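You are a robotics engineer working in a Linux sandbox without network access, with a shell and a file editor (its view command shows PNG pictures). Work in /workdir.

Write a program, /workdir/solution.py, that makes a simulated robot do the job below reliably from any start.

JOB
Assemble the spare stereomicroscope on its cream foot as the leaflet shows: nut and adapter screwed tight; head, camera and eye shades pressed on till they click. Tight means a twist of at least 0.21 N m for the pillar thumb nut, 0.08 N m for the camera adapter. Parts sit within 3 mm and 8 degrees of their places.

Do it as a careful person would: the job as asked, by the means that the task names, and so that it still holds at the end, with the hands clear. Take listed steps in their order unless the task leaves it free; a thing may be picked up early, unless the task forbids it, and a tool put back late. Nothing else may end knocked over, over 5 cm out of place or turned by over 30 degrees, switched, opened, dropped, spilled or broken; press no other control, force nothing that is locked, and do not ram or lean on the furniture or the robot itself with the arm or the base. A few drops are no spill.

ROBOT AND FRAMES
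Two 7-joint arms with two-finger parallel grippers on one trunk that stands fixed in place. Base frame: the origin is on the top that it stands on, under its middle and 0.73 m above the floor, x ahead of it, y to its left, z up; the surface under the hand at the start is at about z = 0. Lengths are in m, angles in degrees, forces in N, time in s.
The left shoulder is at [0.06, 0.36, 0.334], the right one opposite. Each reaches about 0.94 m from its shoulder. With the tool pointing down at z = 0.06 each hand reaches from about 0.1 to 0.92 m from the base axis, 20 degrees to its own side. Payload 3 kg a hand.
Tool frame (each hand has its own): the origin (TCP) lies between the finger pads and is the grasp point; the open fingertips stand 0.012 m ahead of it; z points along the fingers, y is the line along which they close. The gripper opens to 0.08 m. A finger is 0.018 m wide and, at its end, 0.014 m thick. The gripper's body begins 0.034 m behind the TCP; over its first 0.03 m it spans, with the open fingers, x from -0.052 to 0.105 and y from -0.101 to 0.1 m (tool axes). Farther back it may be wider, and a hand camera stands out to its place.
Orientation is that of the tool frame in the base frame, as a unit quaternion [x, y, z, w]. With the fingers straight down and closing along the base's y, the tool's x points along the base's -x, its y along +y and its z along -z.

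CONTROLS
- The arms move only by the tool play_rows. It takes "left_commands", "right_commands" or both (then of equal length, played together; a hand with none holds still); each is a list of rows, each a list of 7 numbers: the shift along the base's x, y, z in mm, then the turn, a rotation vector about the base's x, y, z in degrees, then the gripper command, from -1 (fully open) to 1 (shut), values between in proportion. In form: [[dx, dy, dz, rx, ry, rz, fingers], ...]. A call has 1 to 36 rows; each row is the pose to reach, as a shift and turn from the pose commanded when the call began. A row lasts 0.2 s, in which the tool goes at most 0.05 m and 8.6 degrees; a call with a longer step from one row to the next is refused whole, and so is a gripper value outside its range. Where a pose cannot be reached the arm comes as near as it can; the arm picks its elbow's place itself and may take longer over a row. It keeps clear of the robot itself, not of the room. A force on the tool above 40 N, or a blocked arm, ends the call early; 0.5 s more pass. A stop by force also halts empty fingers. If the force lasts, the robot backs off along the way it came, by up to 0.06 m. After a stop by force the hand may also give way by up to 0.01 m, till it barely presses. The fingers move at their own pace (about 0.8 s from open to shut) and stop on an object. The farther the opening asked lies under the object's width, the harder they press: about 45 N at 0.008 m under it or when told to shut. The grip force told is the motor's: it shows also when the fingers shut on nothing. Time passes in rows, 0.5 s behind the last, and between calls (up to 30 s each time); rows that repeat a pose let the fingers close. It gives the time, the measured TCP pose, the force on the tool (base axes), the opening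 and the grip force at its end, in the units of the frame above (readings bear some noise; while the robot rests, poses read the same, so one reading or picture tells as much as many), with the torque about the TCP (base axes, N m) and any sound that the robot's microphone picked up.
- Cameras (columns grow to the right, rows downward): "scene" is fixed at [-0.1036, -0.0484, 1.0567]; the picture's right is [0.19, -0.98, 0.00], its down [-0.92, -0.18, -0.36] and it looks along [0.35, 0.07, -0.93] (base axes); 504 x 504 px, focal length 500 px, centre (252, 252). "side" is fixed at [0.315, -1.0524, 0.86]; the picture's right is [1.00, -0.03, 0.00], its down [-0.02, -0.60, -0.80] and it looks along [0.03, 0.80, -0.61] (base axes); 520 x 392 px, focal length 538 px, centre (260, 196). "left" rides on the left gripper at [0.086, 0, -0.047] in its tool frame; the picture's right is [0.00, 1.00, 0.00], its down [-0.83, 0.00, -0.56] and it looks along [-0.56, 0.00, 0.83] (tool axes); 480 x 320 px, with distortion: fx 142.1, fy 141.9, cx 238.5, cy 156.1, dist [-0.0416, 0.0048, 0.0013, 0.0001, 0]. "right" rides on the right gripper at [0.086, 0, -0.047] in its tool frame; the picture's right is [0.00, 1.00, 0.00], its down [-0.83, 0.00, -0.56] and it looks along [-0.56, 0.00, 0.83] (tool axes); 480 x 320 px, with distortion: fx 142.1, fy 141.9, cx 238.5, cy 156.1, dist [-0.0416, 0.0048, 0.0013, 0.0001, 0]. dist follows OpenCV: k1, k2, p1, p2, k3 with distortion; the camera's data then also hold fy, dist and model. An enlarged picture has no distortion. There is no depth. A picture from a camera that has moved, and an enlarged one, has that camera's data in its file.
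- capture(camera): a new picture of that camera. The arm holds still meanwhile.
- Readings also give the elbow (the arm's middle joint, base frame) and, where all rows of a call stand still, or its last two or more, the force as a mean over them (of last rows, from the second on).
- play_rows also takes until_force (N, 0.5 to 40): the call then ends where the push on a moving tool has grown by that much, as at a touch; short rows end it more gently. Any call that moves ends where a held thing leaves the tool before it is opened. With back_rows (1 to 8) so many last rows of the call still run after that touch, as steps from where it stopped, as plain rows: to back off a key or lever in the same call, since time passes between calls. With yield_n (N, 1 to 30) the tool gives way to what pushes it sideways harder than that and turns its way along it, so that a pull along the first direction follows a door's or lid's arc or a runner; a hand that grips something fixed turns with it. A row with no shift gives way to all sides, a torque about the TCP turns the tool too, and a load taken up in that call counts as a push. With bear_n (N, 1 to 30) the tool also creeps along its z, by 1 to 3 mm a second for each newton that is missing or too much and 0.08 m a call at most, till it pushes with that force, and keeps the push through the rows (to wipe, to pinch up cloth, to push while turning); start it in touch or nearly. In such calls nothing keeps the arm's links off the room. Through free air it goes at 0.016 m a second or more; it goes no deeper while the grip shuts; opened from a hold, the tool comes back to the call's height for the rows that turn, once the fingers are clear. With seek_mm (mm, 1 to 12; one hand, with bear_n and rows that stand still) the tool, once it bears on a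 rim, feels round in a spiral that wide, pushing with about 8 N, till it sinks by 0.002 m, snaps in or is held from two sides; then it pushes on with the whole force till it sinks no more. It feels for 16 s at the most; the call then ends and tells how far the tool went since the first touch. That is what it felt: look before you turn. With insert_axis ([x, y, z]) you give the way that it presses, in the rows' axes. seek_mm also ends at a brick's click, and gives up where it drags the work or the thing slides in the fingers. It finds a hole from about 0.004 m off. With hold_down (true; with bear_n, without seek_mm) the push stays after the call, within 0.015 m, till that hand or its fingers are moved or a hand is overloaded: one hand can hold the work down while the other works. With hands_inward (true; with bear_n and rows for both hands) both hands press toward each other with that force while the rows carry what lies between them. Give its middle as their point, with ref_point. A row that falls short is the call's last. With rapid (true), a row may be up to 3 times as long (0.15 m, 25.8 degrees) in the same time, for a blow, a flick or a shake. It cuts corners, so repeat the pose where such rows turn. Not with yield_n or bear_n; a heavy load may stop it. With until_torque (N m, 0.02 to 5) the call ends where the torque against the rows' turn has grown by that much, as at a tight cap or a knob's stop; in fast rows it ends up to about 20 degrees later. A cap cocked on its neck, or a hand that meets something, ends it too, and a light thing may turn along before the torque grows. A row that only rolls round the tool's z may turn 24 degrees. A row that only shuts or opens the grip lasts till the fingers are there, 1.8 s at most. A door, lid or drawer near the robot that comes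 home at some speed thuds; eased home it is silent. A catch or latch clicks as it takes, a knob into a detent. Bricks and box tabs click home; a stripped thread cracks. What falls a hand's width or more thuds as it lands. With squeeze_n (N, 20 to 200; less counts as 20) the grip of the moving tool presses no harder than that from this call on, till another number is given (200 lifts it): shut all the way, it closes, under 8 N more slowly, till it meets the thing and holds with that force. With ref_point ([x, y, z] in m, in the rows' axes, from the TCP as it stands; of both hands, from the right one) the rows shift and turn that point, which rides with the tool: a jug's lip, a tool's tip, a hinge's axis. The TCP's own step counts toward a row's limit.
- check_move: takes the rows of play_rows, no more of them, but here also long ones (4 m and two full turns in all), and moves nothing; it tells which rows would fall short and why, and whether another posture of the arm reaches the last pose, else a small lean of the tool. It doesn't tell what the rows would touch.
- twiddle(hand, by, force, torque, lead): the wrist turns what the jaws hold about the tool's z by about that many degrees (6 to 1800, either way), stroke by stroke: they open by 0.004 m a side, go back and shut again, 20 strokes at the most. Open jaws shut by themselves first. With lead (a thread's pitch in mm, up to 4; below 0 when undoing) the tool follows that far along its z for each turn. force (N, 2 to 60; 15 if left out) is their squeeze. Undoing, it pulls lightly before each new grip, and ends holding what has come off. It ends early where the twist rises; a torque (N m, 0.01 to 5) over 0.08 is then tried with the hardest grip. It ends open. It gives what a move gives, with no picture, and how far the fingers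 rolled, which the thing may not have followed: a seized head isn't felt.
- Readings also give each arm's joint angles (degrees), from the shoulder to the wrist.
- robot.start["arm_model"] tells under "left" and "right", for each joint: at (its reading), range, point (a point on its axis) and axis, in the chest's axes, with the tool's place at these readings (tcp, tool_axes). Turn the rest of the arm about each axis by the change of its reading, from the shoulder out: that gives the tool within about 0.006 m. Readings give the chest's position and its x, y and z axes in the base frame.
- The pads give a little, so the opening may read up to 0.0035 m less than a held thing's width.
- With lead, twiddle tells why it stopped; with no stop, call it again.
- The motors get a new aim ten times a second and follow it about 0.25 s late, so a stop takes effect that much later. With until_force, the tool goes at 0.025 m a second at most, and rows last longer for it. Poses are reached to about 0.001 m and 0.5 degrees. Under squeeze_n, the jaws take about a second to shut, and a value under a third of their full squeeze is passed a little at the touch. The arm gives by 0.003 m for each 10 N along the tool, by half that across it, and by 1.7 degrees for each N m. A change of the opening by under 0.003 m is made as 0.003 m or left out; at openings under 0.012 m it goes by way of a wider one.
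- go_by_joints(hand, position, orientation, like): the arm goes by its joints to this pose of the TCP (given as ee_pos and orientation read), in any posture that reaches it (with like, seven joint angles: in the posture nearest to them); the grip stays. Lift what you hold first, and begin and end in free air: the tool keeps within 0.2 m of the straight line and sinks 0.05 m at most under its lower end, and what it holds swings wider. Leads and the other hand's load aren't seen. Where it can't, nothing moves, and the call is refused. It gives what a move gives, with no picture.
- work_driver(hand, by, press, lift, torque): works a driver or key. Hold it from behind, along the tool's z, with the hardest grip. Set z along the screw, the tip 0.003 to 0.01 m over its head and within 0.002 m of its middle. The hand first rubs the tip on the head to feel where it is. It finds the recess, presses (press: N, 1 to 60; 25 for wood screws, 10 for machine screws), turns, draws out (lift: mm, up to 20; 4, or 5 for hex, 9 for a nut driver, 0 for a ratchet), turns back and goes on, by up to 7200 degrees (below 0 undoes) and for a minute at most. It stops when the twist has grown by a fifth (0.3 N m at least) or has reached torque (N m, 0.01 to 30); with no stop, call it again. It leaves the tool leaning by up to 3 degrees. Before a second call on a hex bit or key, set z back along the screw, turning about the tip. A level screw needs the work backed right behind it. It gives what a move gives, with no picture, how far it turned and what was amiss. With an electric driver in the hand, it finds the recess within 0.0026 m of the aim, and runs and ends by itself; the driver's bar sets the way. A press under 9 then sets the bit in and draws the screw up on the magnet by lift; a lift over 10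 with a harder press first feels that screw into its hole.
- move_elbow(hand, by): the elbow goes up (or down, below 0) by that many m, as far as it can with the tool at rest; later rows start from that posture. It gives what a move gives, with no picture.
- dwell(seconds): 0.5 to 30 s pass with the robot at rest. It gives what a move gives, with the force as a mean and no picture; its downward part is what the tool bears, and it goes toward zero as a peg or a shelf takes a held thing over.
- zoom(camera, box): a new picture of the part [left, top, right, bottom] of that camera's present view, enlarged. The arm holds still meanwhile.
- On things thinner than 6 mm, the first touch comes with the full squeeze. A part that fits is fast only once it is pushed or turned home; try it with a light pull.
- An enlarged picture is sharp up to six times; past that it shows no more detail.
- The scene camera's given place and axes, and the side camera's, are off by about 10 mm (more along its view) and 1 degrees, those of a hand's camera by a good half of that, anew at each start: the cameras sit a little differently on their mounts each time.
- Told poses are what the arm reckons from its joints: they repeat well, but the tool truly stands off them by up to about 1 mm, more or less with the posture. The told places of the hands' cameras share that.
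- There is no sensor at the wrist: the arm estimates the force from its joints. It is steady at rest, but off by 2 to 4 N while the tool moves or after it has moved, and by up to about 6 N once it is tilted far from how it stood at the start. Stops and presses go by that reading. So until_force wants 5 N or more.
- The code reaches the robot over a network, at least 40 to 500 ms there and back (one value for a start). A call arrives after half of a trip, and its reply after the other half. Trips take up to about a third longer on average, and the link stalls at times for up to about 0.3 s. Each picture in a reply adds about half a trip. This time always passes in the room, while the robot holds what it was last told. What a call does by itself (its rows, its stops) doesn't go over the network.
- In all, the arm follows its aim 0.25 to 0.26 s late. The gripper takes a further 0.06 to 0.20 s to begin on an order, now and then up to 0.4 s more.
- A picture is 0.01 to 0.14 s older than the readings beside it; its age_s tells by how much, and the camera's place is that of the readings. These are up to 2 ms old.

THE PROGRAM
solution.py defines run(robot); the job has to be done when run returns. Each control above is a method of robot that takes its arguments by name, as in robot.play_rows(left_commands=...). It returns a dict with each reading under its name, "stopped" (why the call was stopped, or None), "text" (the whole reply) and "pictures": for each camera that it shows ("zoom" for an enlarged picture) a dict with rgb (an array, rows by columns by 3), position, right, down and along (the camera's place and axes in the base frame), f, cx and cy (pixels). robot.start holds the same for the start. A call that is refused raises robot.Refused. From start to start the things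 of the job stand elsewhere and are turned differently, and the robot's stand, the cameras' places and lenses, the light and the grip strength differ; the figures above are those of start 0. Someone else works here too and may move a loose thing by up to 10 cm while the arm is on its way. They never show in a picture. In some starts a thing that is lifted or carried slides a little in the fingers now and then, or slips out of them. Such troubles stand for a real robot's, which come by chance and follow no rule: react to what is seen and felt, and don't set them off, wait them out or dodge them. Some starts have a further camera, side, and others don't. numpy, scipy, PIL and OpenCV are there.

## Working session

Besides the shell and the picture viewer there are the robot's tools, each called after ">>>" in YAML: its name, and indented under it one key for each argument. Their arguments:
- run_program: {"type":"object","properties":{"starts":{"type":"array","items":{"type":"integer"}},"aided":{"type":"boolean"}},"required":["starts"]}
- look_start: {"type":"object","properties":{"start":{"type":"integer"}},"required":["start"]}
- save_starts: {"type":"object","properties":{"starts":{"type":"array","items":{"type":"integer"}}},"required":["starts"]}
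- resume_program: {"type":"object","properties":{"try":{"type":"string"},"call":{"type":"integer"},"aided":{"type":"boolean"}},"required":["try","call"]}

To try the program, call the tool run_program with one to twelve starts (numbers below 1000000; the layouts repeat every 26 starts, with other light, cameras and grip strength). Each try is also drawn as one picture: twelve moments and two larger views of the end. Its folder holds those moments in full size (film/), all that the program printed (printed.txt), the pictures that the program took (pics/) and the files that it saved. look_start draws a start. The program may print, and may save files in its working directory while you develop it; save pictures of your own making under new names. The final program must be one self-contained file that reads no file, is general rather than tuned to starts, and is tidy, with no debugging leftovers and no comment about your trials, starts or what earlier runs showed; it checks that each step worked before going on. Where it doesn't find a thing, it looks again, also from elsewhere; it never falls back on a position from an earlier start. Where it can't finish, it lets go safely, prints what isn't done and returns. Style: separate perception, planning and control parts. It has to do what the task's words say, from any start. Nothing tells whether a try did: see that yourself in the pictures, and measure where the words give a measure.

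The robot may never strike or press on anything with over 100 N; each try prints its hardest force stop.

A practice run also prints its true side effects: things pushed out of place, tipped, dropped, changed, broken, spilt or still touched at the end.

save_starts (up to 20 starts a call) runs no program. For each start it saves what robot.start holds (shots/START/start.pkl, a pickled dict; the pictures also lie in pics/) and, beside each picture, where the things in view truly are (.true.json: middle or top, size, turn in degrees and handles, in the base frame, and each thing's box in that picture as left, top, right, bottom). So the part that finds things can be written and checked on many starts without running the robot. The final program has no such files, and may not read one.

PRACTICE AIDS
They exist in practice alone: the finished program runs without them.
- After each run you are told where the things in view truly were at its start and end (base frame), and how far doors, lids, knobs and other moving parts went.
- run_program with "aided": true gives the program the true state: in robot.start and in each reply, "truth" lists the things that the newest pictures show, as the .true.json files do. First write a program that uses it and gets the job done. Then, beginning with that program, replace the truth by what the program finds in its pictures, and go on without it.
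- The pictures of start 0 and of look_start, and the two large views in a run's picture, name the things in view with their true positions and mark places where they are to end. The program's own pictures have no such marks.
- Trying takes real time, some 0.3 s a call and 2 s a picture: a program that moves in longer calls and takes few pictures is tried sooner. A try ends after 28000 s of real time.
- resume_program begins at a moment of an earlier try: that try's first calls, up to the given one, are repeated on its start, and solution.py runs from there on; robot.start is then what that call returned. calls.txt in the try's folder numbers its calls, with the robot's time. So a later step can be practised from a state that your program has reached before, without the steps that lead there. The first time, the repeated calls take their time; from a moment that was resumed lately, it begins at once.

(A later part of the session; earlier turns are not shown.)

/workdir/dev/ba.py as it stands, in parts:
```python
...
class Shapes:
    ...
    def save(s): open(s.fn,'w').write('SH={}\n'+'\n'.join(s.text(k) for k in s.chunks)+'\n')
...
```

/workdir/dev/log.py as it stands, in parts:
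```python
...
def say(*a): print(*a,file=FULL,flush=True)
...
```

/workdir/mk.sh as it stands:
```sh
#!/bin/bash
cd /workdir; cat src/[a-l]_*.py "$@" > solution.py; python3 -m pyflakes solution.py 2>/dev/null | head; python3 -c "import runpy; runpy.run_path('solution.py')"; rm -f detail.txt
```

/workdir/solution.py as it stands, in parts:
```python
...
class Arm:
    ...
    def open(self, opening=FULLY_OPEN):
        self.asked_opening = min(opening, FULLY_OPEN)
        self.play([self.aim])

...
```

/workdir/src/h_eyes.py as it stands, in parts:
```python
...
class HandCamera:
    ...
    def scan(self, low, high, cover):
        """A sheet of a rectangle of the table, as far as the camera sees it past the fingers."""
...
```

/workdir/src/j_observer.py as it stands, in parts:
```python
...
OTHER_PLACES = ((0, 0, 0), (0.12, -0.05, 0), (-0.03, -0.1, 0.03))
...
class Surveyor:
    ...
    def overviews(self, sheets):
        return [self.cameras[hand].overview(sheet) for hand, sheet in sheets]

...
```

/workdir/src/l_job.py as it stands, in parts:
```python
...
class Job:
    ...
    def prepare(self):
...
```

View /workdir/runs/052_start14/film.png

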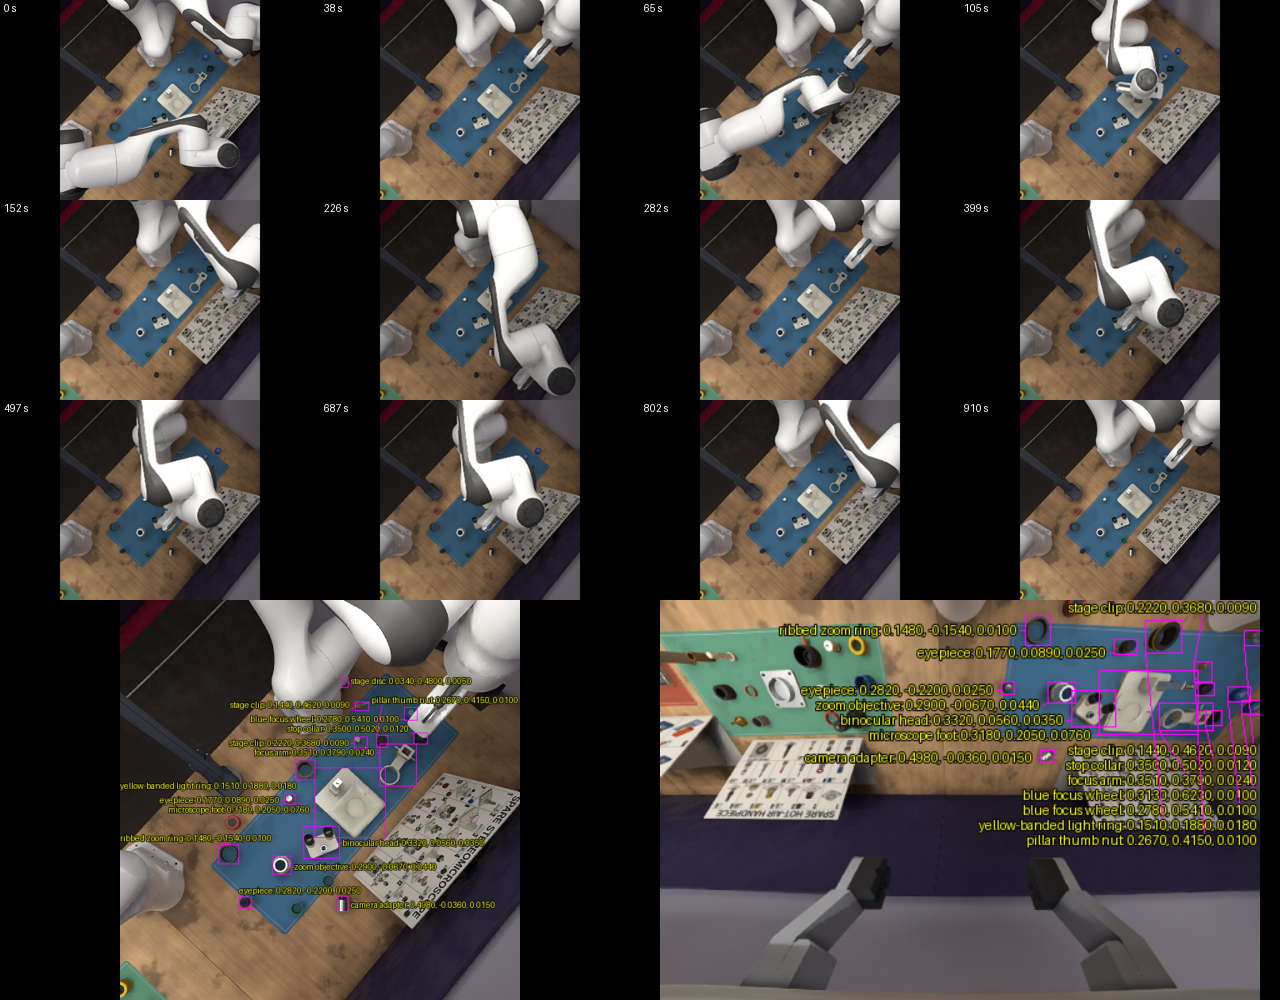

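>>> look_start:
  start: 14

```text
t: 0.0
left_ee_pos: [0.3976, 0.5218, 0.3528]
left_orientation: [0.001, 1.0, 0.0, 0.0]
left_wrist_force: [0.0, 0.0, 0.0]
left_wrist_torque: [0.0, 0.0, 0.0]
left_width: 0.08
left_gripper_force: 0.0
left_joint angles: [-26.3, -31.9, 0.6, 146.6, 0.4, 65.2, -26.0]
left_elbow: [-0.026, 0.316, 0.6459]
right_ee_pos: [0.5486, 0.1095, 0.3147]
right_orientation: [-0.001, 1.0, 0.0, 0.0]
right_wrist_force: [0.0, 0.0, 0.0]
right_wrist_torque: [0.0, 0.0, 0.0]
right_width: 0.08
right_gripper_force: 0.1
right_joint angles: [40.1, 23.8, 4.5, 88.4, -1.9, 67.9, 44.9]
right_elbow: [0.211, -0.2238, 0.5901]
chest position: [-0.0001, 0.0001, 0.3339]
chest axes: [[1.0, 0.0, 0.0], [0.0, 1.0, 0.0], [0.0, 0.0, 1.0]]
pictures: runs/053_start14/pics/000_scene.png, runs/053_start14/pics/000_right.png, runs/053_start14/pics/000_left.png, runs/053_start14/pics/000_side.png
```

```bash
cd /workdir; python3 - <<'E'
from PIL import Image
a=Image.open('runs/053_start14/pics/000_scene.png').resize((756,756)); b=Image.open('runs/053_start14/pics/000_side.png'); c=Image.open('runs/053_start14/pics/000_left.png')
o=Image.new('RGB',(756+520,756)); o.paste(a,(0,0)); o.paste(b,(756,0)); o.paste(c,(756,400)); o.save('m.png')
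E
ls runs/052_start14/pics | wc -l; sed -n 1050,1125p solution.py
```

```text
814
        least = np.full(len(points), self.FAR)
        np.minimum.at(least, ball, gaps)
        return least.reshape(centres.shape[:-1]).min(axis=-1)


# The room round the arms' bases that the robot keeps its grippers' bodies out of, and the room that its fingers shun.
BERTHS = Obstacles([replace(block_round(solid), radius=solid.radius + 0.024) for solid in ARM_BASES])
FINGER_BERTHS = Obstacles([post(0.058, y, 0.106, 0.029, 0.4) for y in (-0.36, 0.36)])
SHOULDER_BERTH = 0.02       # what it keeps besides between one arm and the other's shoulder

# Balls that cover the right arm's links (the left arm is its mirror image): link, centre in its frame, radius.
LINK_BALLS = np.array([
    (0, 0, 0, -0.14, 0.06), (0, 0, 0, -0.07, 0.065), (0, 0, 0.075, 0, 0.062), (0, 0, -0.075, 0, 0.062),
    (1, 0, -0.07, 0, 0.068), (1, 0, -0.13, 0, 0.06), (1, 0, -0.19, 0, 0.058),
    (2, 0, 0, -0.07, 0.06), (2, 0.04, 0, -0.03, 0.065), (3, 0, 0, 0.058, 0.062), (3, 0, 0, -0.058, 0.062),
    (3, -0.05, 0.035, 0, 0.064), (3, -0.0825, 0.08, 0, 0.06), (3, -0.0825, 0.14, 0, 0.06),
    (4, 0, 0.015, -0.19, 0.06), (4, 0, 0.06, -0.14, 0.045), (4, 0, 0.08, -0.08, 0.045), (4, 0, 0.075, 0, 0.06),
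    (5, 0, 0, 0, 0.06), (5, 0.045, 0, 0, 0.058), (5, 0.088, 0.045, 0, 0.052), (5, 0.088, -0.02, 0, 0.052),
    (6, 0, 0, 0.075, 0.055)])
LINK_OF_BALL, LINK_RADII = LINK_BALLS[:, 0].astype(int), LINK_BALLS[:, 4]

# Balls that cover the gripper's body and its camera: centre in the tool frame, radius.
HAND_BALLS = np.array(
    [(x, y, -0.052, 0.018) for x in (-0.008, 0.008) for y in np.linspace(-0.086, 0.086, 13)]
    + [(0, y, -0.09, 0.036) for y in np.linspace(-0.07, 0.07, 5)]
    + [(-0.038, y, z, 0.018) for y in (-0.015, 0.015) for z in (-0.055, -0.08)]
    + [(0.089, 0, -0.057, 0.023), (0.058, 0, -0.08, 0.016), (0, 0, -0.125, 0.046)])


@cache
def hand_balls(opening):
    """The balls of the gripper with its fingers at this opening."""
    finger = np.array([(x, y, z, 0.004) for x in (-0.0055, 0.0055) for y in (0.004, 0.0105) for z in (0.008, -0.003)]
                      + [(x, 0.001, 0.011, 0.001) for x in (-0.008, 0.008)]
                      + [(0, 0.016, -0.014, 0.009), (0, 0.023, -0.026, 0.01)])
    finger[:, 1] += opening / 2
    return np.vstack([HAND_BALLS, finger, finger * (1, -1, 1, 1)])


def link_centres(frames, side):
    local = LINK_BALLS[:, 1:4].copy()
    local[LINK_OF_BALL == 4, 1] *= side
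    links = np.take(frames, LINK_OF_BALL, axis=-3)
    return np.einsum("...bij,bj->...bi", links[..., :3, :3], local) + links[..., :3, 3]


def arm_solids(kinematics, posture):
    """Solids round an arm's links."""
    centres = link_centres(kinematics.frames(posture), kinematics.side)
    return [rod("robot", radius / MM, -radius / MM, radius / MM, at=shift(*centre))
            for centre, radius in zip(centres, LINK_RADII)]


def carried(tools, balls):
    """The centres of balls that ride with the tool, for any array of tool poses."""
    return balls[:, :3] @ np.swapaxes(tools[..., :3, :3], -1, -2) + tools[..., None, :3, 3]


def arm_balls(kinematics, posture, opening):
    """The balls of a whole arm with its gripper, in the base frame."""
    frames, gripper = kinematics.frames(posture), hand_balls(opening)
    centres = np.vstack([link_centres(frames, kinematics.side), carried(frames[-1], gripper)])
    return np.column_stack([centres, np.append(LINK_RADII, gripper[:, 3])])


def fine_path(poses, step=0.025, swing=10.0):
    path = [poses[0]]
    for start, end in zip(poses, poses[1:]):
        count = int(max(gap(start, end) / step, np.linalg.norm(rotation_between(start, end)) / swing)) + 1
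        path += [blend(start, end, (index + 1) / count) for index in range(count)]
    return path


def thinned(poses, step=0.035, swing=7.0):
    """Keeps of a dense path, without its first pose, as few poses as the length of a row allows."""
    kept = [poses[0]]
```

View /workdir/m.png

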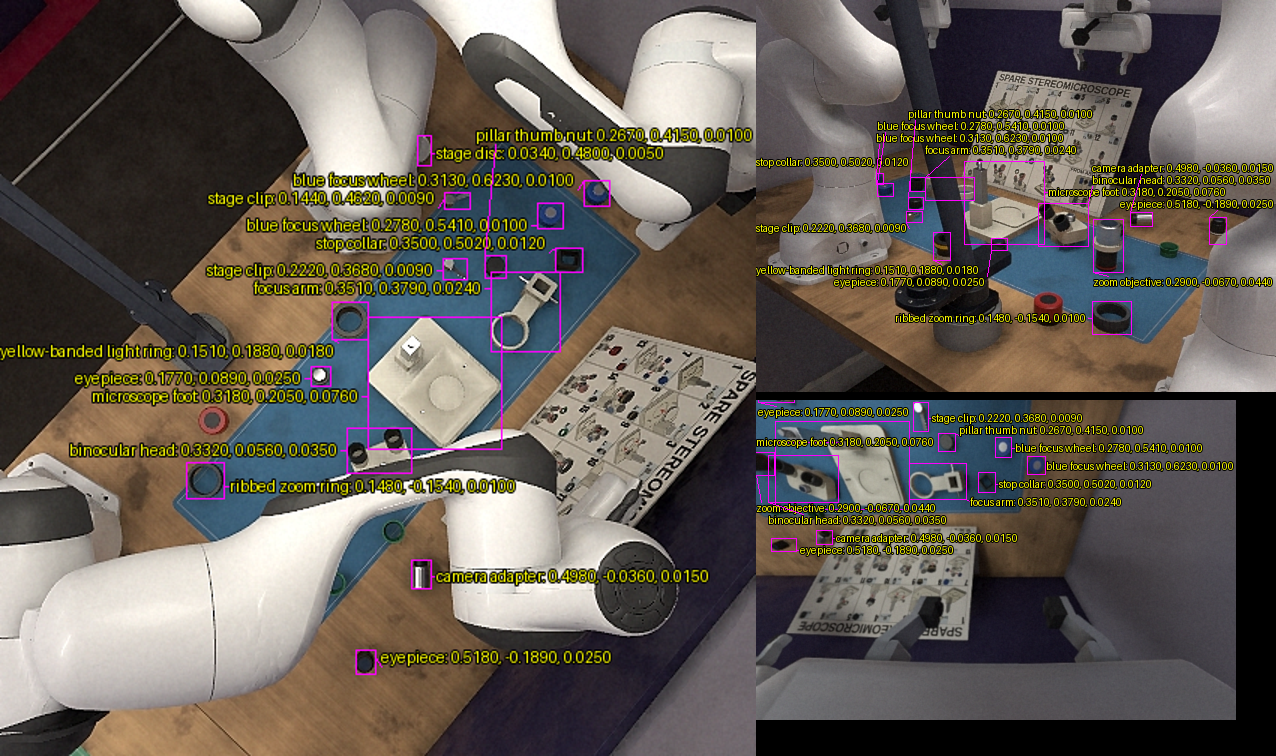

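```bash
cd /workdir; cat src/c_wsurvey.py; cat src/h_eyes.py; ls dev
```

```text
# ======================================================================================
# Perception: finding things in pictures that look down on the bench
# ======================================================================================

def wood_tone(picture):
    """The logarithms of the usual red, green and blue of the bench's wood."""
    tones = np.log(picture["rgb"][picture["known"] > 0] + 8.0)
    return np.median(tones[tones[:, 0] - tones[:, 2] > 0.45], axis=0).astype(np.float32)


def bench_top(views):
    """The lowest and the highest corner of the wooden top, as far as the views show it."""
    spots = []
    for view in views:
        wood = cv2.erode(((view.colouring(GROUNDS)[0] > 0.7) & view.known).astype(np.uint8), np.ones((7, 7), np.uint8))
        spots.append(view.on_level(np.argwhere(wood)[:, ::-1])[:, :2])
    return np.percentile(np.concatenate(spots), (0.2, 99.8), axis=0) + [[-4 * MM], [4 * MM]]


class Finder:
    """Finds parts by their colours and then by their edges. What has been found covers its share of the views."""
    STRICT, LENIENT, LEAST_MERIT = 0.56, 0.44, 0.22

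    def __init__(self, views, known, top):
        self.views = [view.behind(()) for view in views if view.paint_maps.size]
        self.free, self.least_match = [], self.STRICT
        for view in self.views:
            spots = view.on_level(np.indices(view.size).T)[..., :2]
            self.free.append(((spots > top[0]) & (spots < top[1])).all(axis=2))
        self.note(known)

    def note(self, parts):
        self.maps = []
        for view, free in zip(self.views, self.free):
            view.cover = view.cover + [solid for part in parts for solid in part.solids]
            free &= view.open_pixels()
            self.maps.append(np.pad(np.where(free, view.paint_maps - 0.5, 0), ((0, 0), (1, 1), (1, 1))))

    def sweep(self, kind, pose, shifts):
        """The number of a part's patches in the views and, for each shift of it, their surplus of matches."""
        surplus, count = np.zeros(len(shifts)), 1
        for view, maps in zip(self.views, self.maps):
            middle = view.project(transform(pose, kind.centre))
            if (np.abs(middle - view.size / 2) - view.size / 2).max() > (kind.radius + shifts.max()) / MM:
                continue
            points, paints = view.patches(kind, pose)
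            pixels = view.project(points)
            flow = np.array([view.project(points + MM * axis) - pixels for axis in np.eye(3)[:2]]) / MM
            places = (pixels + 1 + (shifts @ flow.reshape(2, -1)).reshape(len(shifts), -1, 2)).astype(int)
            places = np.clip(places, 0, view.size + 1)
            surplus += maps[paints, places[..., 1], places[..., 0]].sum(axis=1)
            count += np.count_nonzero(view.shows(pixels))
        return count, surplus

    def match(self, kind, pose):
        """How well the part's colours match the views, from 0 to 1."""
        count, surplus = self.sweep(kind, pose, np.zeros((1, 2)))
        return 0.5 + surplus[0] / count

    def in_sight(self, part):
        """Whether one of the views shows most of the place where a part was."""
        for view, free in zip(self.views, self.free):
            pixels = view.project(view.patches(part.kind, part.pose)[0])
            columns, rows = np.clip(pixels, 0, view.size - 1).astype(int).T
            if free[rows, columns].mean() > 0.8:
                return True
        return False

    def confirms(self, part):
        fit = relocate(self.views, part, (3, 3, 0.3, 0.1, 0.1, 3))
        return self.match(part.kind, fit.pose) > self.LENIENT and fit.support > self.LEAST_MERIT

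    def scan(self, kind, poses, reach, step):
        """The pose that matches best, among these shifted over the table by up to `reach`."""
        steps = np.arange(-int(reach / step), int(reach / step) + 1) * step
        shifts = np.stack(np.meshgrid(steps, steps), axis=-1).reshape(-1, 2)
        surplus = np.array([self.sweep(kind, pose, shifts)[1] for pose in poses])
        index, best = np.unravel_index(surplus.argmax(), surplus.shape)
        return shift(*shifts[best]) @ poses[index]

    def sharpen(self, kind, rest, pose, step, turning):
        """Improves a rough pose by colours and then by edges. The merit is the product of match and support."""
        if self.match(kind, pose) < self.least_match - 0.05:
            return 0.0, pose
        while step > 2.5 * MM:
            step /= 2
            swings = np.arange(-2, 3) * np.degrees(step / kind.radius) if turning else (0,)
            upright = pose @ inverse(rest)
            pose = self.scan(kind, [upright @ turn(z=angle) @ rest for angle in swings], 2.1 * step, step)
        if self.match(kind, pose) < self.least_match:
            return 0.0, pose
        fit = relocate(self.views, Part(kind, pose), (5, 5, 0.3, 0.1, 0.1, 5))
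        return fit.support * self.match(kind, fit.pose), fit.pose

    def locate(self, kind, rest, spot, reach, turns=None):
        """The merit and the pose of the likeliest fit near a spot. Each quarter of a turn gets its own chance."""
        step = np.clip(kind.radius / 6, 4 * MM, 20 * MM)
        if turns is None:
            period = kind.period if abs(rest[2, 2]) > 0.99 else 360
            turns = np.arange(0, period or 1, np.degrees(2 * step / kind.radius))
        rough = [self.scan(kind, [shift(*spot) @ turn(z=angle) @ rest for angle in quarter], reach, step)
                 for quarter in np.array_split(turns, int(np.ptp(turns) // 90) + 1)]
        best = max(self.match(kind, pose) for pose in rough)
        return max((self.sharpen(kind, rest, pose, step, len(turns) > 1)
                    for pose in rough if self.match(kind, pose) > best - 0.08), key=lambda fit: fit[0])

    def blobs(self):
        """The patches of foreground over the bench that nothing covers yet, those seen most steeply first."""
        found, square = [], np.ones((7, 7), np.uint8)
        for view, free in zip(self.views, self.free):
            mask = cv2.erode(np.uint8(free), square) * (view.foreground > 0.5)
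            mask = cv2.morphologyEx(mask, cv2.MORPH_OPEN, square[:4, :4])
            count, labels, sizes, _ = cv2.connectedComponentsWithStats(mask)
            for label in 1 + np.flatnonzero(sizes[1:, cv2.CC_STAT_AREA] > 110):
                middle, radius = cv2.minEnclosingCircle(cv2.findNonZero(np.uint8(labels == label)))
                spot = view.on_level(middle, 0.02)[:2]
                if radius < 180:
                    found.append((np.linalg.norm(spot - view.eye[:2]), spot, radius * MM))
        return [(spot, radius) for _, spot, radius in sorted(found, key=lambda blob: blob[0])]

    def leftovers(self, kind):
        """The places of the unexplained blobs that are about as large as a part, the nearest in size first."""
        spots = []
        for spot, radius in sorted(self.blobs(), key=lambda blob: abs(blob[1] - kind.radius)):
            if 0.4 < radius / kind.radius < 1.8 and all(np.linalg.norm(spot - other) > 0.03 for other in spots):
                spots.append(spot)
        return spots

    def candidates(self, kinds, spot, radius, any_rest):
        """Each kind of part that could make a blob, with its merit."""
        for kind in dict.fromkeys(kinds):
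            if radius > 0.45 * kind.radius:
                for rest in kind.rests if any_rest else [kind.usual_rest]:
                    merit, pose = self.locate(kind, rest, spot, abs(radius - 0.8 * kind.radius) + 0.008)
                    if merit > self.LEAST_MERIT:
                        yield merit, Part(kind, pose)

    def gather(self, kinds, any_rest=False):
        """As many as can be found of these parts: the plain ones first, then what fits the blobs left over."""
        kinds, found = list(kinds), []
        for self.least_match in (self.STRICT, self.LENIENT):
            tried, before = [], -1
            while kinds and len(found) > before:
                candidates, before = [], len(found)
                for spot, radius in self.blobs():
                    if all(np.linalg.norm(spot - other) > 0.018 or abs(radius - size) > 0.012 for other, size in tried):
                        tried.append((spot, radius))
                        candidates += self.candidates(kinds, spot, radius, any_rest)
                for _, part in sorted(candidates, key=lambda candidate: -candidate[0]):
                    if part.kind in kinds and not any(part.overlaps(other) for other in found):
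                        kinds.remove(part.kind)
                        found.append(part)
                self.note(found[before:])
        return found


# ======================================================================================
# Perception: the hand cameras
# ======================================================================================

PALM = rod("robot", 1, -100, -34, core=(29, 100))
PAD = rod("robot", 1, -11, 12.5, core=(9, 6.3))
KNUCKLE = rod("robot", 1, -36, -9, core=(10, 13))


def hand_solids(opening):
    return [PALM] + [solid.moved(shift(y=side * (opening / 2 + offset)))
                     for side in (1, -1) for solid, offset in ((PAD, 7 * MM), (KNUCKLE, 20 * MM))]


@dataclass
class Sheet:
    """A stitched picture of the table, the camera's pose as it was told, and what of the robot was in the way."""
    picture: dict
    told: np.ndarray
    cover: list


@dataclass
class Sighting:
    """The camera's pose as it was told, the foot's pose in the camera's frame, and how much that counts."""
    told: np.ndarray
    seen: np.ndarray
    weight: np.ndarray


class HandCamera:
    """Takes enlarged pictures, and corrects the pose that is told with them by what calibration found."""
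    POSE_SPREAD = np.array([0.3 * MM] * 3 + [np.radians(0.08)] * 3)
    MOUNT_SPREAD = np.array([6 * MM, 6 * MM, 10 * MM] + [np.radians(0.8)] * 3)

    def __init__(self, arm):
        self.arm = arm
        self.lens = arm.link.robot.start["pictures"][arm.hand]
        self.told_mounts = [inverse(arm.pose) @ camera_pose(self.lens)]
        self.size = np.array(self.lens["rgb"].shape[1::-1])
        self.correction, self.wood = np.eye(4), None

    @property
    def mount(self):
        """The camera's pose in the tool frame."""
        first = self.told_mounts[0]
        return nudged(first, np.mean([twist_between(first, m) for m in self.told_mounts], axis=0)) @ self.correction

    def pixels_of(self, points):
        """Where points fall in the camera's present, distorted picture, and how far ahead of it they lie."""
        local = transform(inverse(self.arm.pose @ self.mount), points)
        flat = local[..., :2] / np.maximum(local[..., 2:], 1e-3)
        square = np.minimum((flat ** 2).sum(axis=-1, keepdims=True), 4.0)
        bend = 1 + self.lens["dist"][0] * square + self.lens["dist"][1] * square ** 2
        return (self.lens["cx"], self.lens["cy"]) + self.lens["f"] * bend * flat, local[..., 2]

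    def box_at(self, middle, share):
        """The box round a pixel that takes this share of the picture's width."""
        half = np.clip(share, 1 / 6, 1) * self.size / 2
        middle = np.clip(middle, half, self.size - half)
        return [int(round(edge)) for edge in (*middle - half, *middle + half)]

    def box_round(self, point, radius):
        middle, depth = self.pixels_of(point)
        distance = np.linalg.norm(point - (self.arm.pose @ self.mount)[:3, 3])
        return self.box_at(middle, 2 * radius * self.lens["f"] * distance / max(depth, 0.01) ** 2 / self.size[1])

    def zoom(self, box):
        picture = self.arm.link.call("zoom", camera=self.arm.hand, box=box)["pictures"]["zoom"]
        self.told_mounts.append(inverse(self.arm.pose) @ camera_pose(picture))
        return picture

    def scan(self, low, high, cover):
        """A sheet of a rectangle of the table, as far as the camera sees it past the fingers."""
        spots = np.array([(x, y, 0) for x in np.arange(low[0], high[0], 0.02) for y in np.arange(low[1], high[1], 0.02)])
        pixels, depths = self.pixels_of(spots)
        pixels = pixels[(depths > 0) & ((pixels > 0) & (pixels < self.size * (1, 0.64))).all(axis=1)]
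        share = 0.27
        stride = 0.92 * share * self.size
        cells, counts = np.unique((pixels - pixels.min(axis=0)) // stride, axis=0, return_counts=True)
        tiles = [self.zoom(self.box_at(pixels.min(axis=0) + (cell + 0.5) * stride, share)) for cell in cells[counts > 12]]
        picture = stitched(tiles, low, high)
        self.wood = wood_tone(picture)
        return Sheet(picture, camera_pose(tiles[0]), cover + placed(hand_solids(self.arm.opening), self.arm.pose))

    def overview(self, sheet):
        pose = sheet.told @ self.correction @ inverse(sheet.told) @ camera_pose(sheet.picture)
        return View(sheet.picture, pose, sheet.cover, wood_tone(sheet.picture))

    def look(self, point, radius):
        picture = self.zoom(self.box_round(point, radius))
        view = View(picture, camera_pose(picture) @ self.correction, wood=self.wood)
        return view.behind(placed(hand_solids(self.arm.opening), self.tool_in(view)))

    def tool_in(self, view):
        return view.pose @ inverse(self.mount)

    def aimed(self, point, distance, bearing, slant, lean):
        """The tool pose from which the camera sees a point from `slant` off the vertical, with the tool at `lean`."""
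        pose = turn(z=bearing) @ turn(y=-lean) @ FINGERS_DOWN
        back = (turn(z=bearing) @ turn(y=-slant))[:3, 2]
        pose[:3, 3] = point + distance * back - (pose @ self.mount)[:3, 3]
        return pose

    def calibrate(self, sightings, foot):
        """Finds the correction under which all the sightings put the foot in one place on the table.
        Returns how far the worst of them stays beside that place."""
        def unpack(x):
            return nudged(np.eye(4), x[:6]), foot.pose @ shift(*x[6:8]) @ turn(z=np.degrees(x[8]))

        def misses(x):
            correction, place = unpack(x)
            return np.concatenate([s.weight @ twist_between(s.told @ correction @ s.seen, place) for s in sightings]
                                  + [x[:6] / self.MOUNT_SPREAD])

        self.correction, foot.pose = unpack(least_squares(misses, np.zeros(9), loss="soft_l1", x_scale=0.01).x)
        return max(gap(levelled(s.told @ self.correction @ s.seen), foot.pose) for s in sightings)

    def sighting(self, view, fit):
        spread = np.linalg.inv(fit.information + np.eye(6)) + np.diag(self.POSE_SPREAD ** 2)
        return Sighting(view.pose @ inverse(self.correction), inverse(view.pose) @ fit.pose,
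                        np.linalg.cholesky(np.linalg.inv(spread)).T)


ba.pkl
ba.py
base0.py
base1.py
cache.py
cor0.pkl
d.sh
drop.py
ed.py
emb.py
emb_out.py
exam.py
exp.py
exp1.py
exp_collect.py
exp_probe.py
exp_survey.py
exp_under.py
find_all.sh
job1.py
layouts.pkl
lib.py
loads.pkl
loads.py
log.py
mc.py
mock.py
pic.py
probe.py
probe_data.pkl
rect.py
s.sh
shapes.txt
shapes0.py
show.py
shv.py
sim.py
sim_all.sh
st.py
stand.py
sv.py
t.py
t_dbg.py
t_easel.py
t_exam.py
t_find.py
t_guard.py
t_h.py
t_kin.py
t_ld.py
t_load.py
t_match.py
t_mount.py
t_null.py
t_probe.py
t_probe2.py
t_probe3.py
t_rests.py
t_room.py
t_route.py
t_spare.py
t_x.py
t_y.py
vis.py
why.py
```

```bash
cd /workdir; cat dev/sv.py dev/t_find.py dev/find_all.sh dev/pic.py | cut -c1-220; cat > dev/only_survey.py <<'E'

def _only(s):
    s.prepare()
    for offset in OTHER_PLACES[1:]:
        views=s.surveyor.overviews(s.surveyor.scan(offset=offset)); say('scan',offset,[v.id for v in views])
Job.run=_only
E
./mk.sh dev/log.py dev/only_survey.py
```

```text
exec(open('/workdir/dev/show.py').read().split("if __name__")[0])
import json,time
def survey(n): return pickle.load(open(sorted(glob.glob(f'runs/02[78]_start{n}/survey.pkl'))[-1],'rb'))
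def things(n):
    seen={}
    for f in glob.glob(f'/workdir/shots/{n}/pics/*.true.json'):
        for t in json.load(open(f))['things']: seen[(t['name'],tuple(t['centre']))]=t
    return list(seen.values())
def views_of(n,cal=True):
    S=survey(n); out=[]
    for s in S['scans']:
        fix=s['told']@S['cor'][s['hand']]@inverse(s['told']) if cal else np.eye(4)
        v=View(s['pic'],fix@camera_pose(s['pic']),placed(hand_solids(.08),s['tool'])+[x for h in HANDS for x in arm_solids(Kinematics(h,pickle.load(open(f'shots/{n}/start.pkl','rb'))),s['q'][h]) if x.at[2,3]<s['told'][2,
    return out
OFF={'stage clip':mm(-13.5),'focus arm':mm(y=47.4),'binocular head':mm(y=7.2),'camera adapter':mm(z=14.2)@turn(y=-90)@mm(z=-20.5)}
ALIAS={'blue focus wheel':'focus wheel','yellow-banded light ring':'light ring','ribbed zoom ring':'zoom ring'}
def true_parts(n):
    return [Part(KN[ALIAS.get(t['name'],t['name'])],shift(*t['centre'][:2])@turn(z=t['yaw'])@OFF.get(t['name'],np.eye(4))) for t in things(n) if ALIAS.get(t['name'],t['name']) in KN]

def draw(v,parts,gain=1.2):
    im=np.clip(255*(v.raw/255*gain)**.8,0,255).astype('u1'); c=v.cover; v.cover=[]
    for p in parts:
        for u,w in (v.outline(p.kind.solids,p.pose,5)[1]).astype(int): im[w:w+2,u:u+2]=(255,0,0)
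    v.cover=c; return im
exec(open('/workdir/dev/sv.py').read())
ims=[]
for n in map(int,sys.argv[1:]):
    t=time.time(); V=views_of(n,False); top=bench_top(V); F=Finder(V,[Part(STAND,np.eye(4))],top)
    m,e0=F.locate(EASEL,np.eye(4),(.52,.05),.25,np.arange(-24,25,6))
    foot=[p for v in V[1:3] for p in Finder([v],[Part(STAND,np.eye(4)),Part(EASEL,e0)],top).gather([FOOT])]; t1=time.time()
    V=views_of(n); F=Finder(V,[Part(STAND,np.eye(4)),Part(FOOT,survey(n)['foot'])],top); m,e=F.locate(EASEL,np.eye(4),e0[:2,3],.05,heading(e0)+np.arange(-8,9,4)); easel=Part(EASEL,e); F.note([easel])
    P=F.gather([s.kind for s in LEAFLET]); T=true_parts(n); bad=[]
    for q in T:
        if q.kind is FOOT: continue
        c=[p for p in P if p.kind is q.kind]; p=min(c,key=lambda p:np.linalg.norm(p.centre-q.centre),default=None)
        d=np.linalg.norm(p.centre-q.centre)*1000 if p else 999
        a=(abs(wrap(heading(inverse(q.pose)@p.pose),q.kind.period)) if q.kind.period else angle_between(p.pose[:3,2],q.pose[:3,2])) if p else 0
        if d>3 or a>5: bad.append((q.kind.name,round(d),round(a)))
    print(n,'easel',round(m,2),tw(inverse(e)@e0)[[0,1,5]],'foot',[(tw(inverse(survey(n)['foot'])@f.pose)[[0,1,5]].tolist()) for f in foot],len(P),bad,round(t1-t,1),round(time.time()-t1,1))
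    ims+=[draw(v,[easel]+P) for v in V]
montage(ims[:8],4,'m.png',.55)
cd /workdir; export OMP_NUM_THREADS=1 OPENBLAS_NUM_THREADS=1; (python3 dev/t_find.py 0 1 2 3 4 5 6 > /tmp/a.txt 2>&1 &  python3 dev/t_find.py 7 8 9 10 11 12 > /tmp/b.txt 2>&1; wait); cat /tmp/a.txt /tmp/b.txt | cut -c1-2
# pic.py run start id[,id..] [cols] [scale] [raw]
exec(open('/workdir/dev/show.py').read().split("if __name__")[0])
L=pickle.load(open(f'runs/{int(sys.argv[1]):03d}_start{sys.argv[2]}/log.pkl','rb')); ims=[]
for i in sys.argv[3].split(','):
    e=dict(L[int(i)]); e['rgb']=cv2.imdecode(e['jpg'],1); e.pop('known')
    if len(sys.argv)>6: e['items']={}
    im=overlay(e,float(sys.argv[5]) if len(sys.argv)>5 else 1); ims.append(im)
montage(ims,int(sys.argv[4]) if len(sys.argv)>4 else 3,'m.png')
```

>>> run_program:
  starts: [14]
  aided: true

```text
start 14: the program ran to its end; ended at 214 s after 183 calls; force stops 0; side effects: none; picture: runs/054_start14/film.png
truly, at the start (base frame, m): microscope foot middle [0.318, 0.205, 0.076], turned 88.0 degrees; stage disc middle [0.034, 0.48, 0.005], turned 101.0 degrees; stage clip middle [0.222, 0.368, 0.009], turned 4.0 degrees; stage clip middle [0.144, 0.462, 0.009], turned 64.0 degrees; stop collar middle [0.35, 0.502, 0.012], turned -144.0 degrees; focus arm middle [0.351, 0.379, 0.024], turned 6.0 degrees; blue focus wheel middle [0.313, 0.623, 0.01], turned -160.0 degrees; blue focus wheel middle [0.278, 0.541, 0.01], turned -34.0 degrees; yellow-banded light ring middle [0.151, 0.188, 0.018], turned 118.0 degrees; zoom objective middle [0.29, -0.067, 0.044], turned 51.0 degrees; ribbed zoom ring middle [0.148, -0.154, 0.01], turned 58.0 degrees; eyepiece middle [0.518, -0.189, 0.025], turned -42.0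 degrees; eyepiece middle [0.177, 0.089, 0.025], turned -124.0 degrees; pillar thumb nut middle [0.267, 0.415, 0.01], turned -110.0 degrees; binocular head middle [0.332, 0.056, 0.035], turned -117.0 degrees; camera adapter middle [0.498, -0.036, 0.015], turned -49.0 degrees
truly, at the end (base frame, m): microscope foot middle [0.318, 0.205, 0.076], turned 88.0 degrees; stage disc middle [0.034, 0.48, 0.005], turned 101.0 degrees; stage clip middle [0.222, 0.368, 0.009], turned 4.0 degrees; stage clip middle [0.144, 0.462, 0.009], turned 64.0 degrees; stop collar middle [0.35, 0.502, 0.012], turned -144.0 degrees; focus arm middle [0.351, 0.379, 0.024], turned 6.0 degrees; blue focus wheel middle [0.313, 0.623, 0.01], turned -160.0 degrees; blue focus wheel middle [0.278, 0.541, 0.01], turned -34.0 degrees; yellow-banded light ring middle [0.151, 0.188, 0.018], turned 118.0 degrees; zoom objective middle [0.29, -0.067, 0.044], turned 51.0 degrees; ribbed zoom ring middle [0.148, -0.154, 0.01], turned 58.0 degrees; eyepiece middle [0.518, -0.189, 0.025], turned -42.0 degrees; eyepiece middle [0.177, 0.089, 0.025], turned -124.0 degrees; pillar thumb nut middle [0.267, 0.415, 0.01], turned -110.0 degrees; binocular head middle [0.332, 0.056, 0.035], turned -117.0 degrees; camera adapter middle [0.498, -0.036, 0.015], turned -49.0 degrees
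calls 183 t 213.2 cpu 30
```

```bash
cd /workdir; cut -c1-900 runs/054_start14/detail.txt | grep -av "sight_foot\|miss"; python3 dev/pic.py 54 14 0,1,16,17 2 0.7
```

```text
cal right True [ 0.4  2.4 10.3 -0.2 -0.2 -0.1] [317.2 204.6  -0.1   0.   -0.   88.3]
cal left True [  2.1   1.  -13.1  -0.1  -0.4   0.1] [317.  203.7  -0.1   0.   -0.   88.3]
  ROUTE left True [ 26.  -6.   4. 104.   9.  96.  31.] [ 33.  -6.  -2. 104.   8.  96.  31.]
scan (0.12, -0.05, 0) [19, 20, 21, 22]
scan (-0.03, -0.1, 0.03) [23, 24, 25, 26]
!! calls 183 t 213.2 cpu 30
```

View /workdir/m.png

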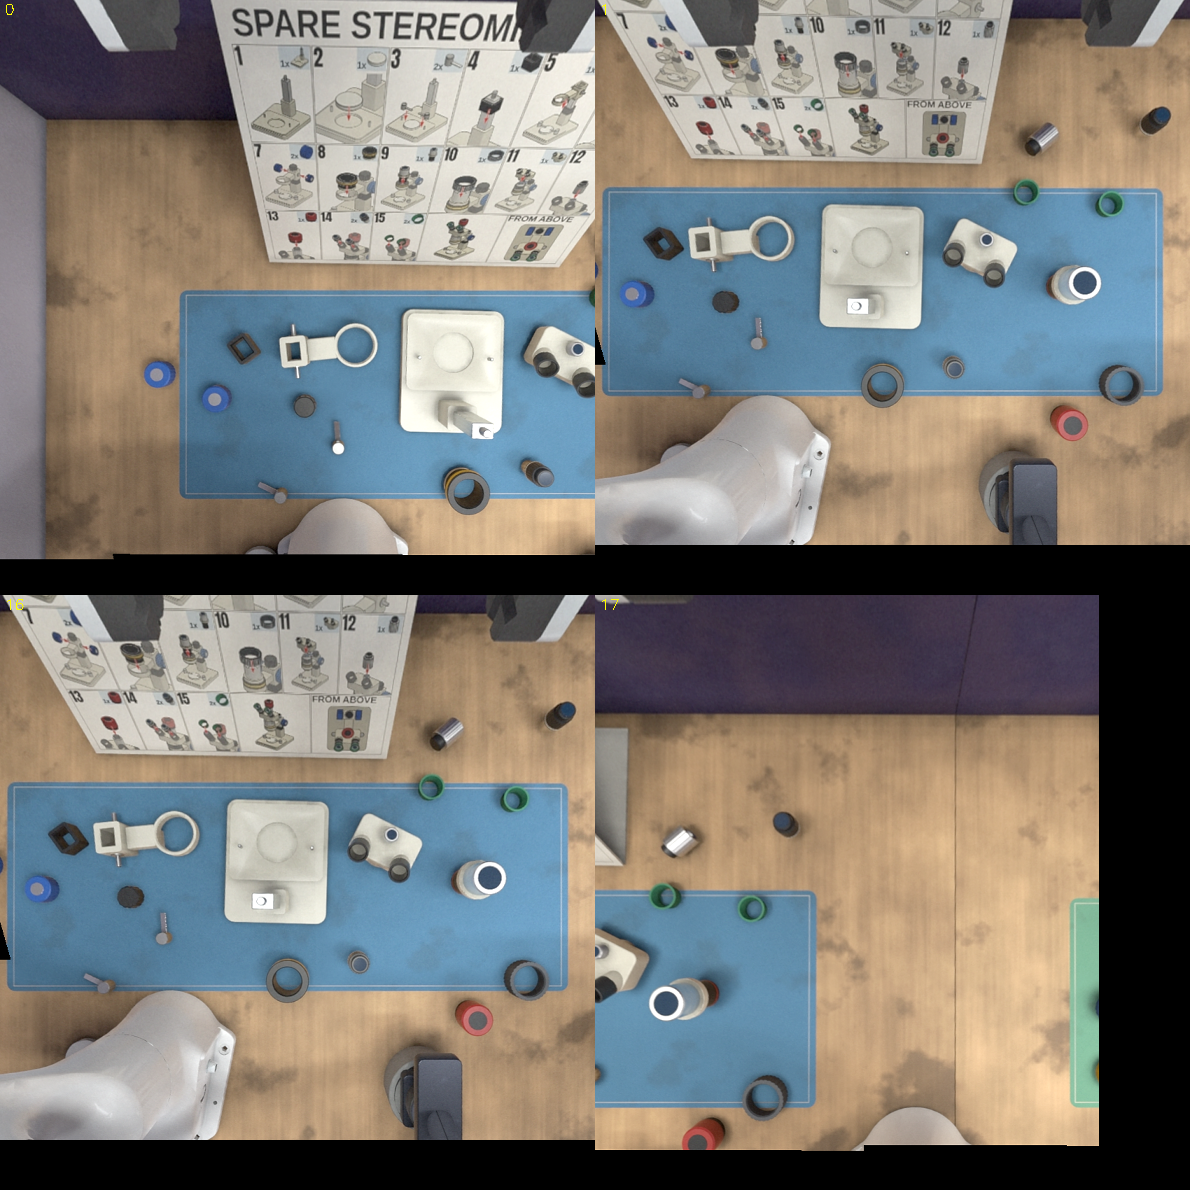

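```bash
cd /workdir; grep -a "^loose" runs/054_start14/detail.txt | cut -c1-900; cat dev/sim.py | cut -c1-240; cat dev/why.py | cut -c1-240; grep -n -B1 -A8 "^ARM_BASES" solution.py; python3 dev/pic.py 54 14 19,20,23,24 2 0.7
```

```text
loose 16 [('focus wheel', 314, 621), ('stop collar', 350, 499), ('zoom ring', 148, -154), ('stage clip', 222, 367), ('focus arm', 351, 377), ('stage clip', 145, 460), ('focus wheel', 279, 539), ('pillar thumb nut', 267, 413), ('camera', 96, -74), ('binocular head', 331, 55), ('eye shade', 407, -136), ('light ring', 151, 187), ('eye shade', 424, -16), ('zoom objective', 290, -67), ('eyepiece', 176, 89), ('camera adapter', 497, -37)] missing ['stage disc', 'eyepiece'] top [-0.08 -0.61  0.68  0.79] easel [array([471.7, 256.7,  -1.1])]
# kinematic dry run of the whole job with perfect knowledge
exec(open('/workdir/dev/show.py').read().split("if __name__")[0])
import time,traceback
LAY=pickle.load(open('dev/layouts.pkl','rb'))
class Mock:
    class Refused(Exception): pass
    def __init__(s,i):
        s.start=pickle.load(open(f'/workdir/shots/{i%13}/start.pkl','rb')); s.s=dict(s.start,stopped=None); s.k={h:Kinematics(h,s.start) for h in HANDS}; s.resets=0; s.rows=0; s.width=.03
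        for h in HANDS: s.setq(h,PARKED)
        s.start.update(s.s)
    def setq(s,h,q):
        T=s.k[h].tool(np.array(q)); s.s=dict(s.s); s.s[h+'_joint angles']=list(q); s.s[h+'_ee_pos']=list(T[:3,3]); s.s[h+'_orientation']=list(Rotation.from_matrix(T[:3,:3]).as_quat()); return s.s
    def go_by_joints(s,hand,position,orientation,like):
        s.resets+=1; T=shift(*position); T[:3,:3]=Rotation.from_quat(orientation).as_matrix(); return dict(s.setq(hand,s.k[hand].track(np.array(like)[None],T)[0][0]))
    def play_rows(s,left_commands=None,right_commands=None,**kw):
        for h,rows in(('left',left_commands),('right',right_commands)):
            if rows:
                q=np.array(s.s[h+'_joint angles'])[None]; T0=s.k[h].tool(q[0]); s.rows+=len(rows)
                for r in rows:
                    T=turn(*r[3:6])@T0; T[:3,3]=T0[:3,3]+np.array(r[:3])/1000; q,_=s.k[h].track(q,T)
                    if s.k[h].slack(q[0])<0: print('    LIMIT',h,q[0].round()); return dict(s.s,stopped='limit')
                s.setq(h,q[0]); s.s[h+'_width']=.04*(1-rows[-1][6]) or s.width
        return dict(s.s)
    def twiddle(s,**kw): return dict(s.s,stopped='torque asked for',**{'fingers rolled':100})
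Observer.look=Observer.find_load=lambda *a:None
for m in('find_loose','find_assembly','find_seat'): setattr(Observer,m,lambda *a:None)
def fos(s,v,step):
    b=s.bench
    if not b.perched: b.perched=Part(step.kind,b.seat(step)@mm(z=step.stop*(step.action=='screw')))
Observer.find_on_seat=fos
_screw=Handler.screw
def screw(s,h,a,step): r=_screw(s,h,a,step); s.bench.perched.pose=s.bench.seat(step); return r
Handler.screw=screw
_grasp=Handler.grasp
def grasp(s,hand,grip,name): s.link.robot.width=grip.width; _grasp(s,hand,grip,name)
Handler.grasp=grasp
Handler.press=lambda *a:None
OUT=[]
_pick=Handler.pick
def pick(s,T,part,step):
    OUT.append(f"{part.kind.name[:5]}{T.hand[0].upper()}{T.cost:.0f}"+('r' if T.place.dock.pose[2,3]<.1 and np.linalg.norm(T.place.dock.pose[:2,3]-s.bench.foot.pose[:2,3])>.08 else '')); ORIG[part.kind]=ORIG.get(part.kind,[])+[Part(part.kin
    if VERB: print('  pick',part.kind.name,T.hand,(part.centre*1000).round(),'grip',tw(T.grip.tool@FINGERS_DOWN),'cost %.1f %.1f %.1f'%(T.cost,T.pick.cost,T.place.cost),T.pick.posture.round(),T.place.posture.round())
    _pick(s,T,part,step)
Handler.pick=pick
ORIG={}; LAST=[None]; VERB=os.environ.get('V')
def search(s,kind):
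    if kind in s.missing(): s.bench.loose.append(LAST[0])
Surveyor.review=search
_st=Handler.steady_head
def st(s,h,g,a,o): OUT.append(f"HOLD{h[0].upper()}{a.cost:.0f}/{g.tool[0,3]*1000:.0f}/{angle_between(g.tool[:3,2],-UP):.0f}"); _st(s,h,g,a,o)
Handler.steady_head=st
Observer.examine=lambda *a:None
_sh=Handler.shove
def sh(s,v,part): OUT.append(f'SHOVE{v.hand[0]}{v.approach.cost:.0f}'); _sh(s,v,part)
Handler.shove=sh
def make(n):
    L=LAY[n%13]; j=Job(Mock(n)); b=j.bench; b.room=walls(*L['top']); j.surveyor.top=L['top']; b.fixtures.append(Part(EASEL,L['easel'])); b.fitted=[Part(FOOT,L['foot'].copy())]; b.loose=[Part(KN[k],p.copy()) for k,p in L['loose']]
    return j
def assembled(n,count):
    j=make(n); b=j.bench
    for st_ in LEAFLET[:count]:
        b.loose.remove(next(p for p in b.loose if p.kind is st_.kind)); b.fitted.append(Part(st_.kind,b.seat(st_)))
    return j
if __name__=='__main__' and len(sys.argv)>1:
  for n in map(int,sys.argv[1:]):
    j=make(n); OUT.clear(); t=time.time(); Job.ATTEMPTS=3
    for step in LEAFLET:
        try: j.do(step)
        except Trouble as e:
            OUT.append('FAIL:'+step.kind.name); b=j.bench
            for h in HANDS: j.mover.loads[h]=None; j.mover.exits[h]=None; j.mover.link.reading=j.mover.link.robot.setq(h,PARKED); j.mover.arms[h].aim=j.mover.arms[h].pose
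            j.mover.steadying=None
            if step.kind not in j.surveyor.missing() and not b.perched: b.loose.remove(next(p for p in b.loose if p.kind is step.kind))
            b.perched=None; b.fitted.append(Part(step.kind,b.seat(step)))
    print(n,' '.join(OUT),'resets',j.mover.link.robot.resets,'rows',j.mover.link.robot.rows,round(time.time()-t),'s',flush=True)
__name__='x'; exec(open('/workdir/dev/sim.py').read())
def why(planner,grip,dock,C):
    balls=hand_balls(min(grip.width+dock.gape,FULLY_OPEN)); body,fingers=balls[:len(HAND_BALLS)],balls[len(HAND_BALLS):]
    for choice in dock.turns:
        tool=dock.pose@choice@grip.tool
        if tool[2,2]>.3: continue
        for c,way in dock.ways(tool,planner.obstacles):
            path=[along(tool,way,l) for l in np.linspace(dock.length,dock.depth,7)]
            if planner.hand_clearance(path[-1],fingers)<.0002 or planner.hand_clearance(path[:-1]+[along(path[-1],way,.005)],fingers).min()<.0015: C['finger']+=1; continue
            if planner.hand_clearance(path,body).min()<.003: C['body']+=1; continue
            Q=planner.kinematics.postures(path[0])
            if not len(Q): C['noIK']+=1; continue
            cost,run=planner.best_run(path)
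            if cost<np.inf: C['OK']+=1; continue
            runs,counts=planner.foresee(Q,path); ok=counts==7
            C['follow' if not ok.any() else 'odd' if np.isfinite(planner.strain(runs[ok])).any() else 'slack' if planner.kinematics.slack(runs[ok]).min(1).max()<2.5 else 'arm']+=1
for a in sys.argv[1:]:
    n,i=map(int,a.split(':')); step=LEAFLET[i]; j=make(n); b=j.bench
    for st_ in LEAFLET[:i]:
        if st_.kind is not step.kind: b.loose.remove(next(p for p in b.loose if p.kind is st_.kind))
        b.fitted.append(Part(st_.kind,b.seat(st_)))
    for part in [p for p in b.loose if p.kind is step.kind]:
        r=[]
        for h,pl in j.mover.planners(part).items():
            C=Counter()
            for g in step.kind.grips: why(pl,g,table_dock(part),C)
            r.append((h[0],dict(C)))
        if not any('OK' in c for _,c in r):
            near=sorted((round(np.linalg.norm((p.centre-part.centre)[:2])*1000),p.kind.name) for p in b.parts(part) if p.kind is not STAND)[:3]
            print(n,step.kind.name,(part.centre[:2]*1000).round(),round(heading(part.pose)),r,near)
        else: print(n,step.kind.name,(part.centre[:2]*1000).round(),'pickable',[h for h,c in r if 'OK' in c])
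345-
346:ARM_BASES = [solid.moved(mm(60, side * 360)) for side in (1, -1) for solid in (
347-    rod("cream", 10, 0, 20, core=(74, 85), at=mm(-70)), rod("cream", 72, 0, 60, core=(40, 0), at=mm(-40)),
348-    rod("cream", 64, 60, 140, core=(20, 0), at=mm(-20)), rod("cream", 57, 140, 330))]
349-STAND = Kind("robot's stand", [rod("black", 49, 0, 88), rod("black", 1, 87, 110, core=(96, 27), at=mm(-22)),
350-                               rod("black", 26, 0, 900, at=mm(-14, 0, 108) @ turn(y=-9)), *ARM_BASES])
351-EASEL = Kind("leaflet", [
352-    rod("cream", 1, -4, 0, core=(149, 210), at=mm(z=4) @ turn(y=-61) @ mm(150)),
353-    rod("metal", 1, 0, 3, core=(94, 210), at=mm(95))], period=360)
354-FOOT = Kind("microscope foot", [
```

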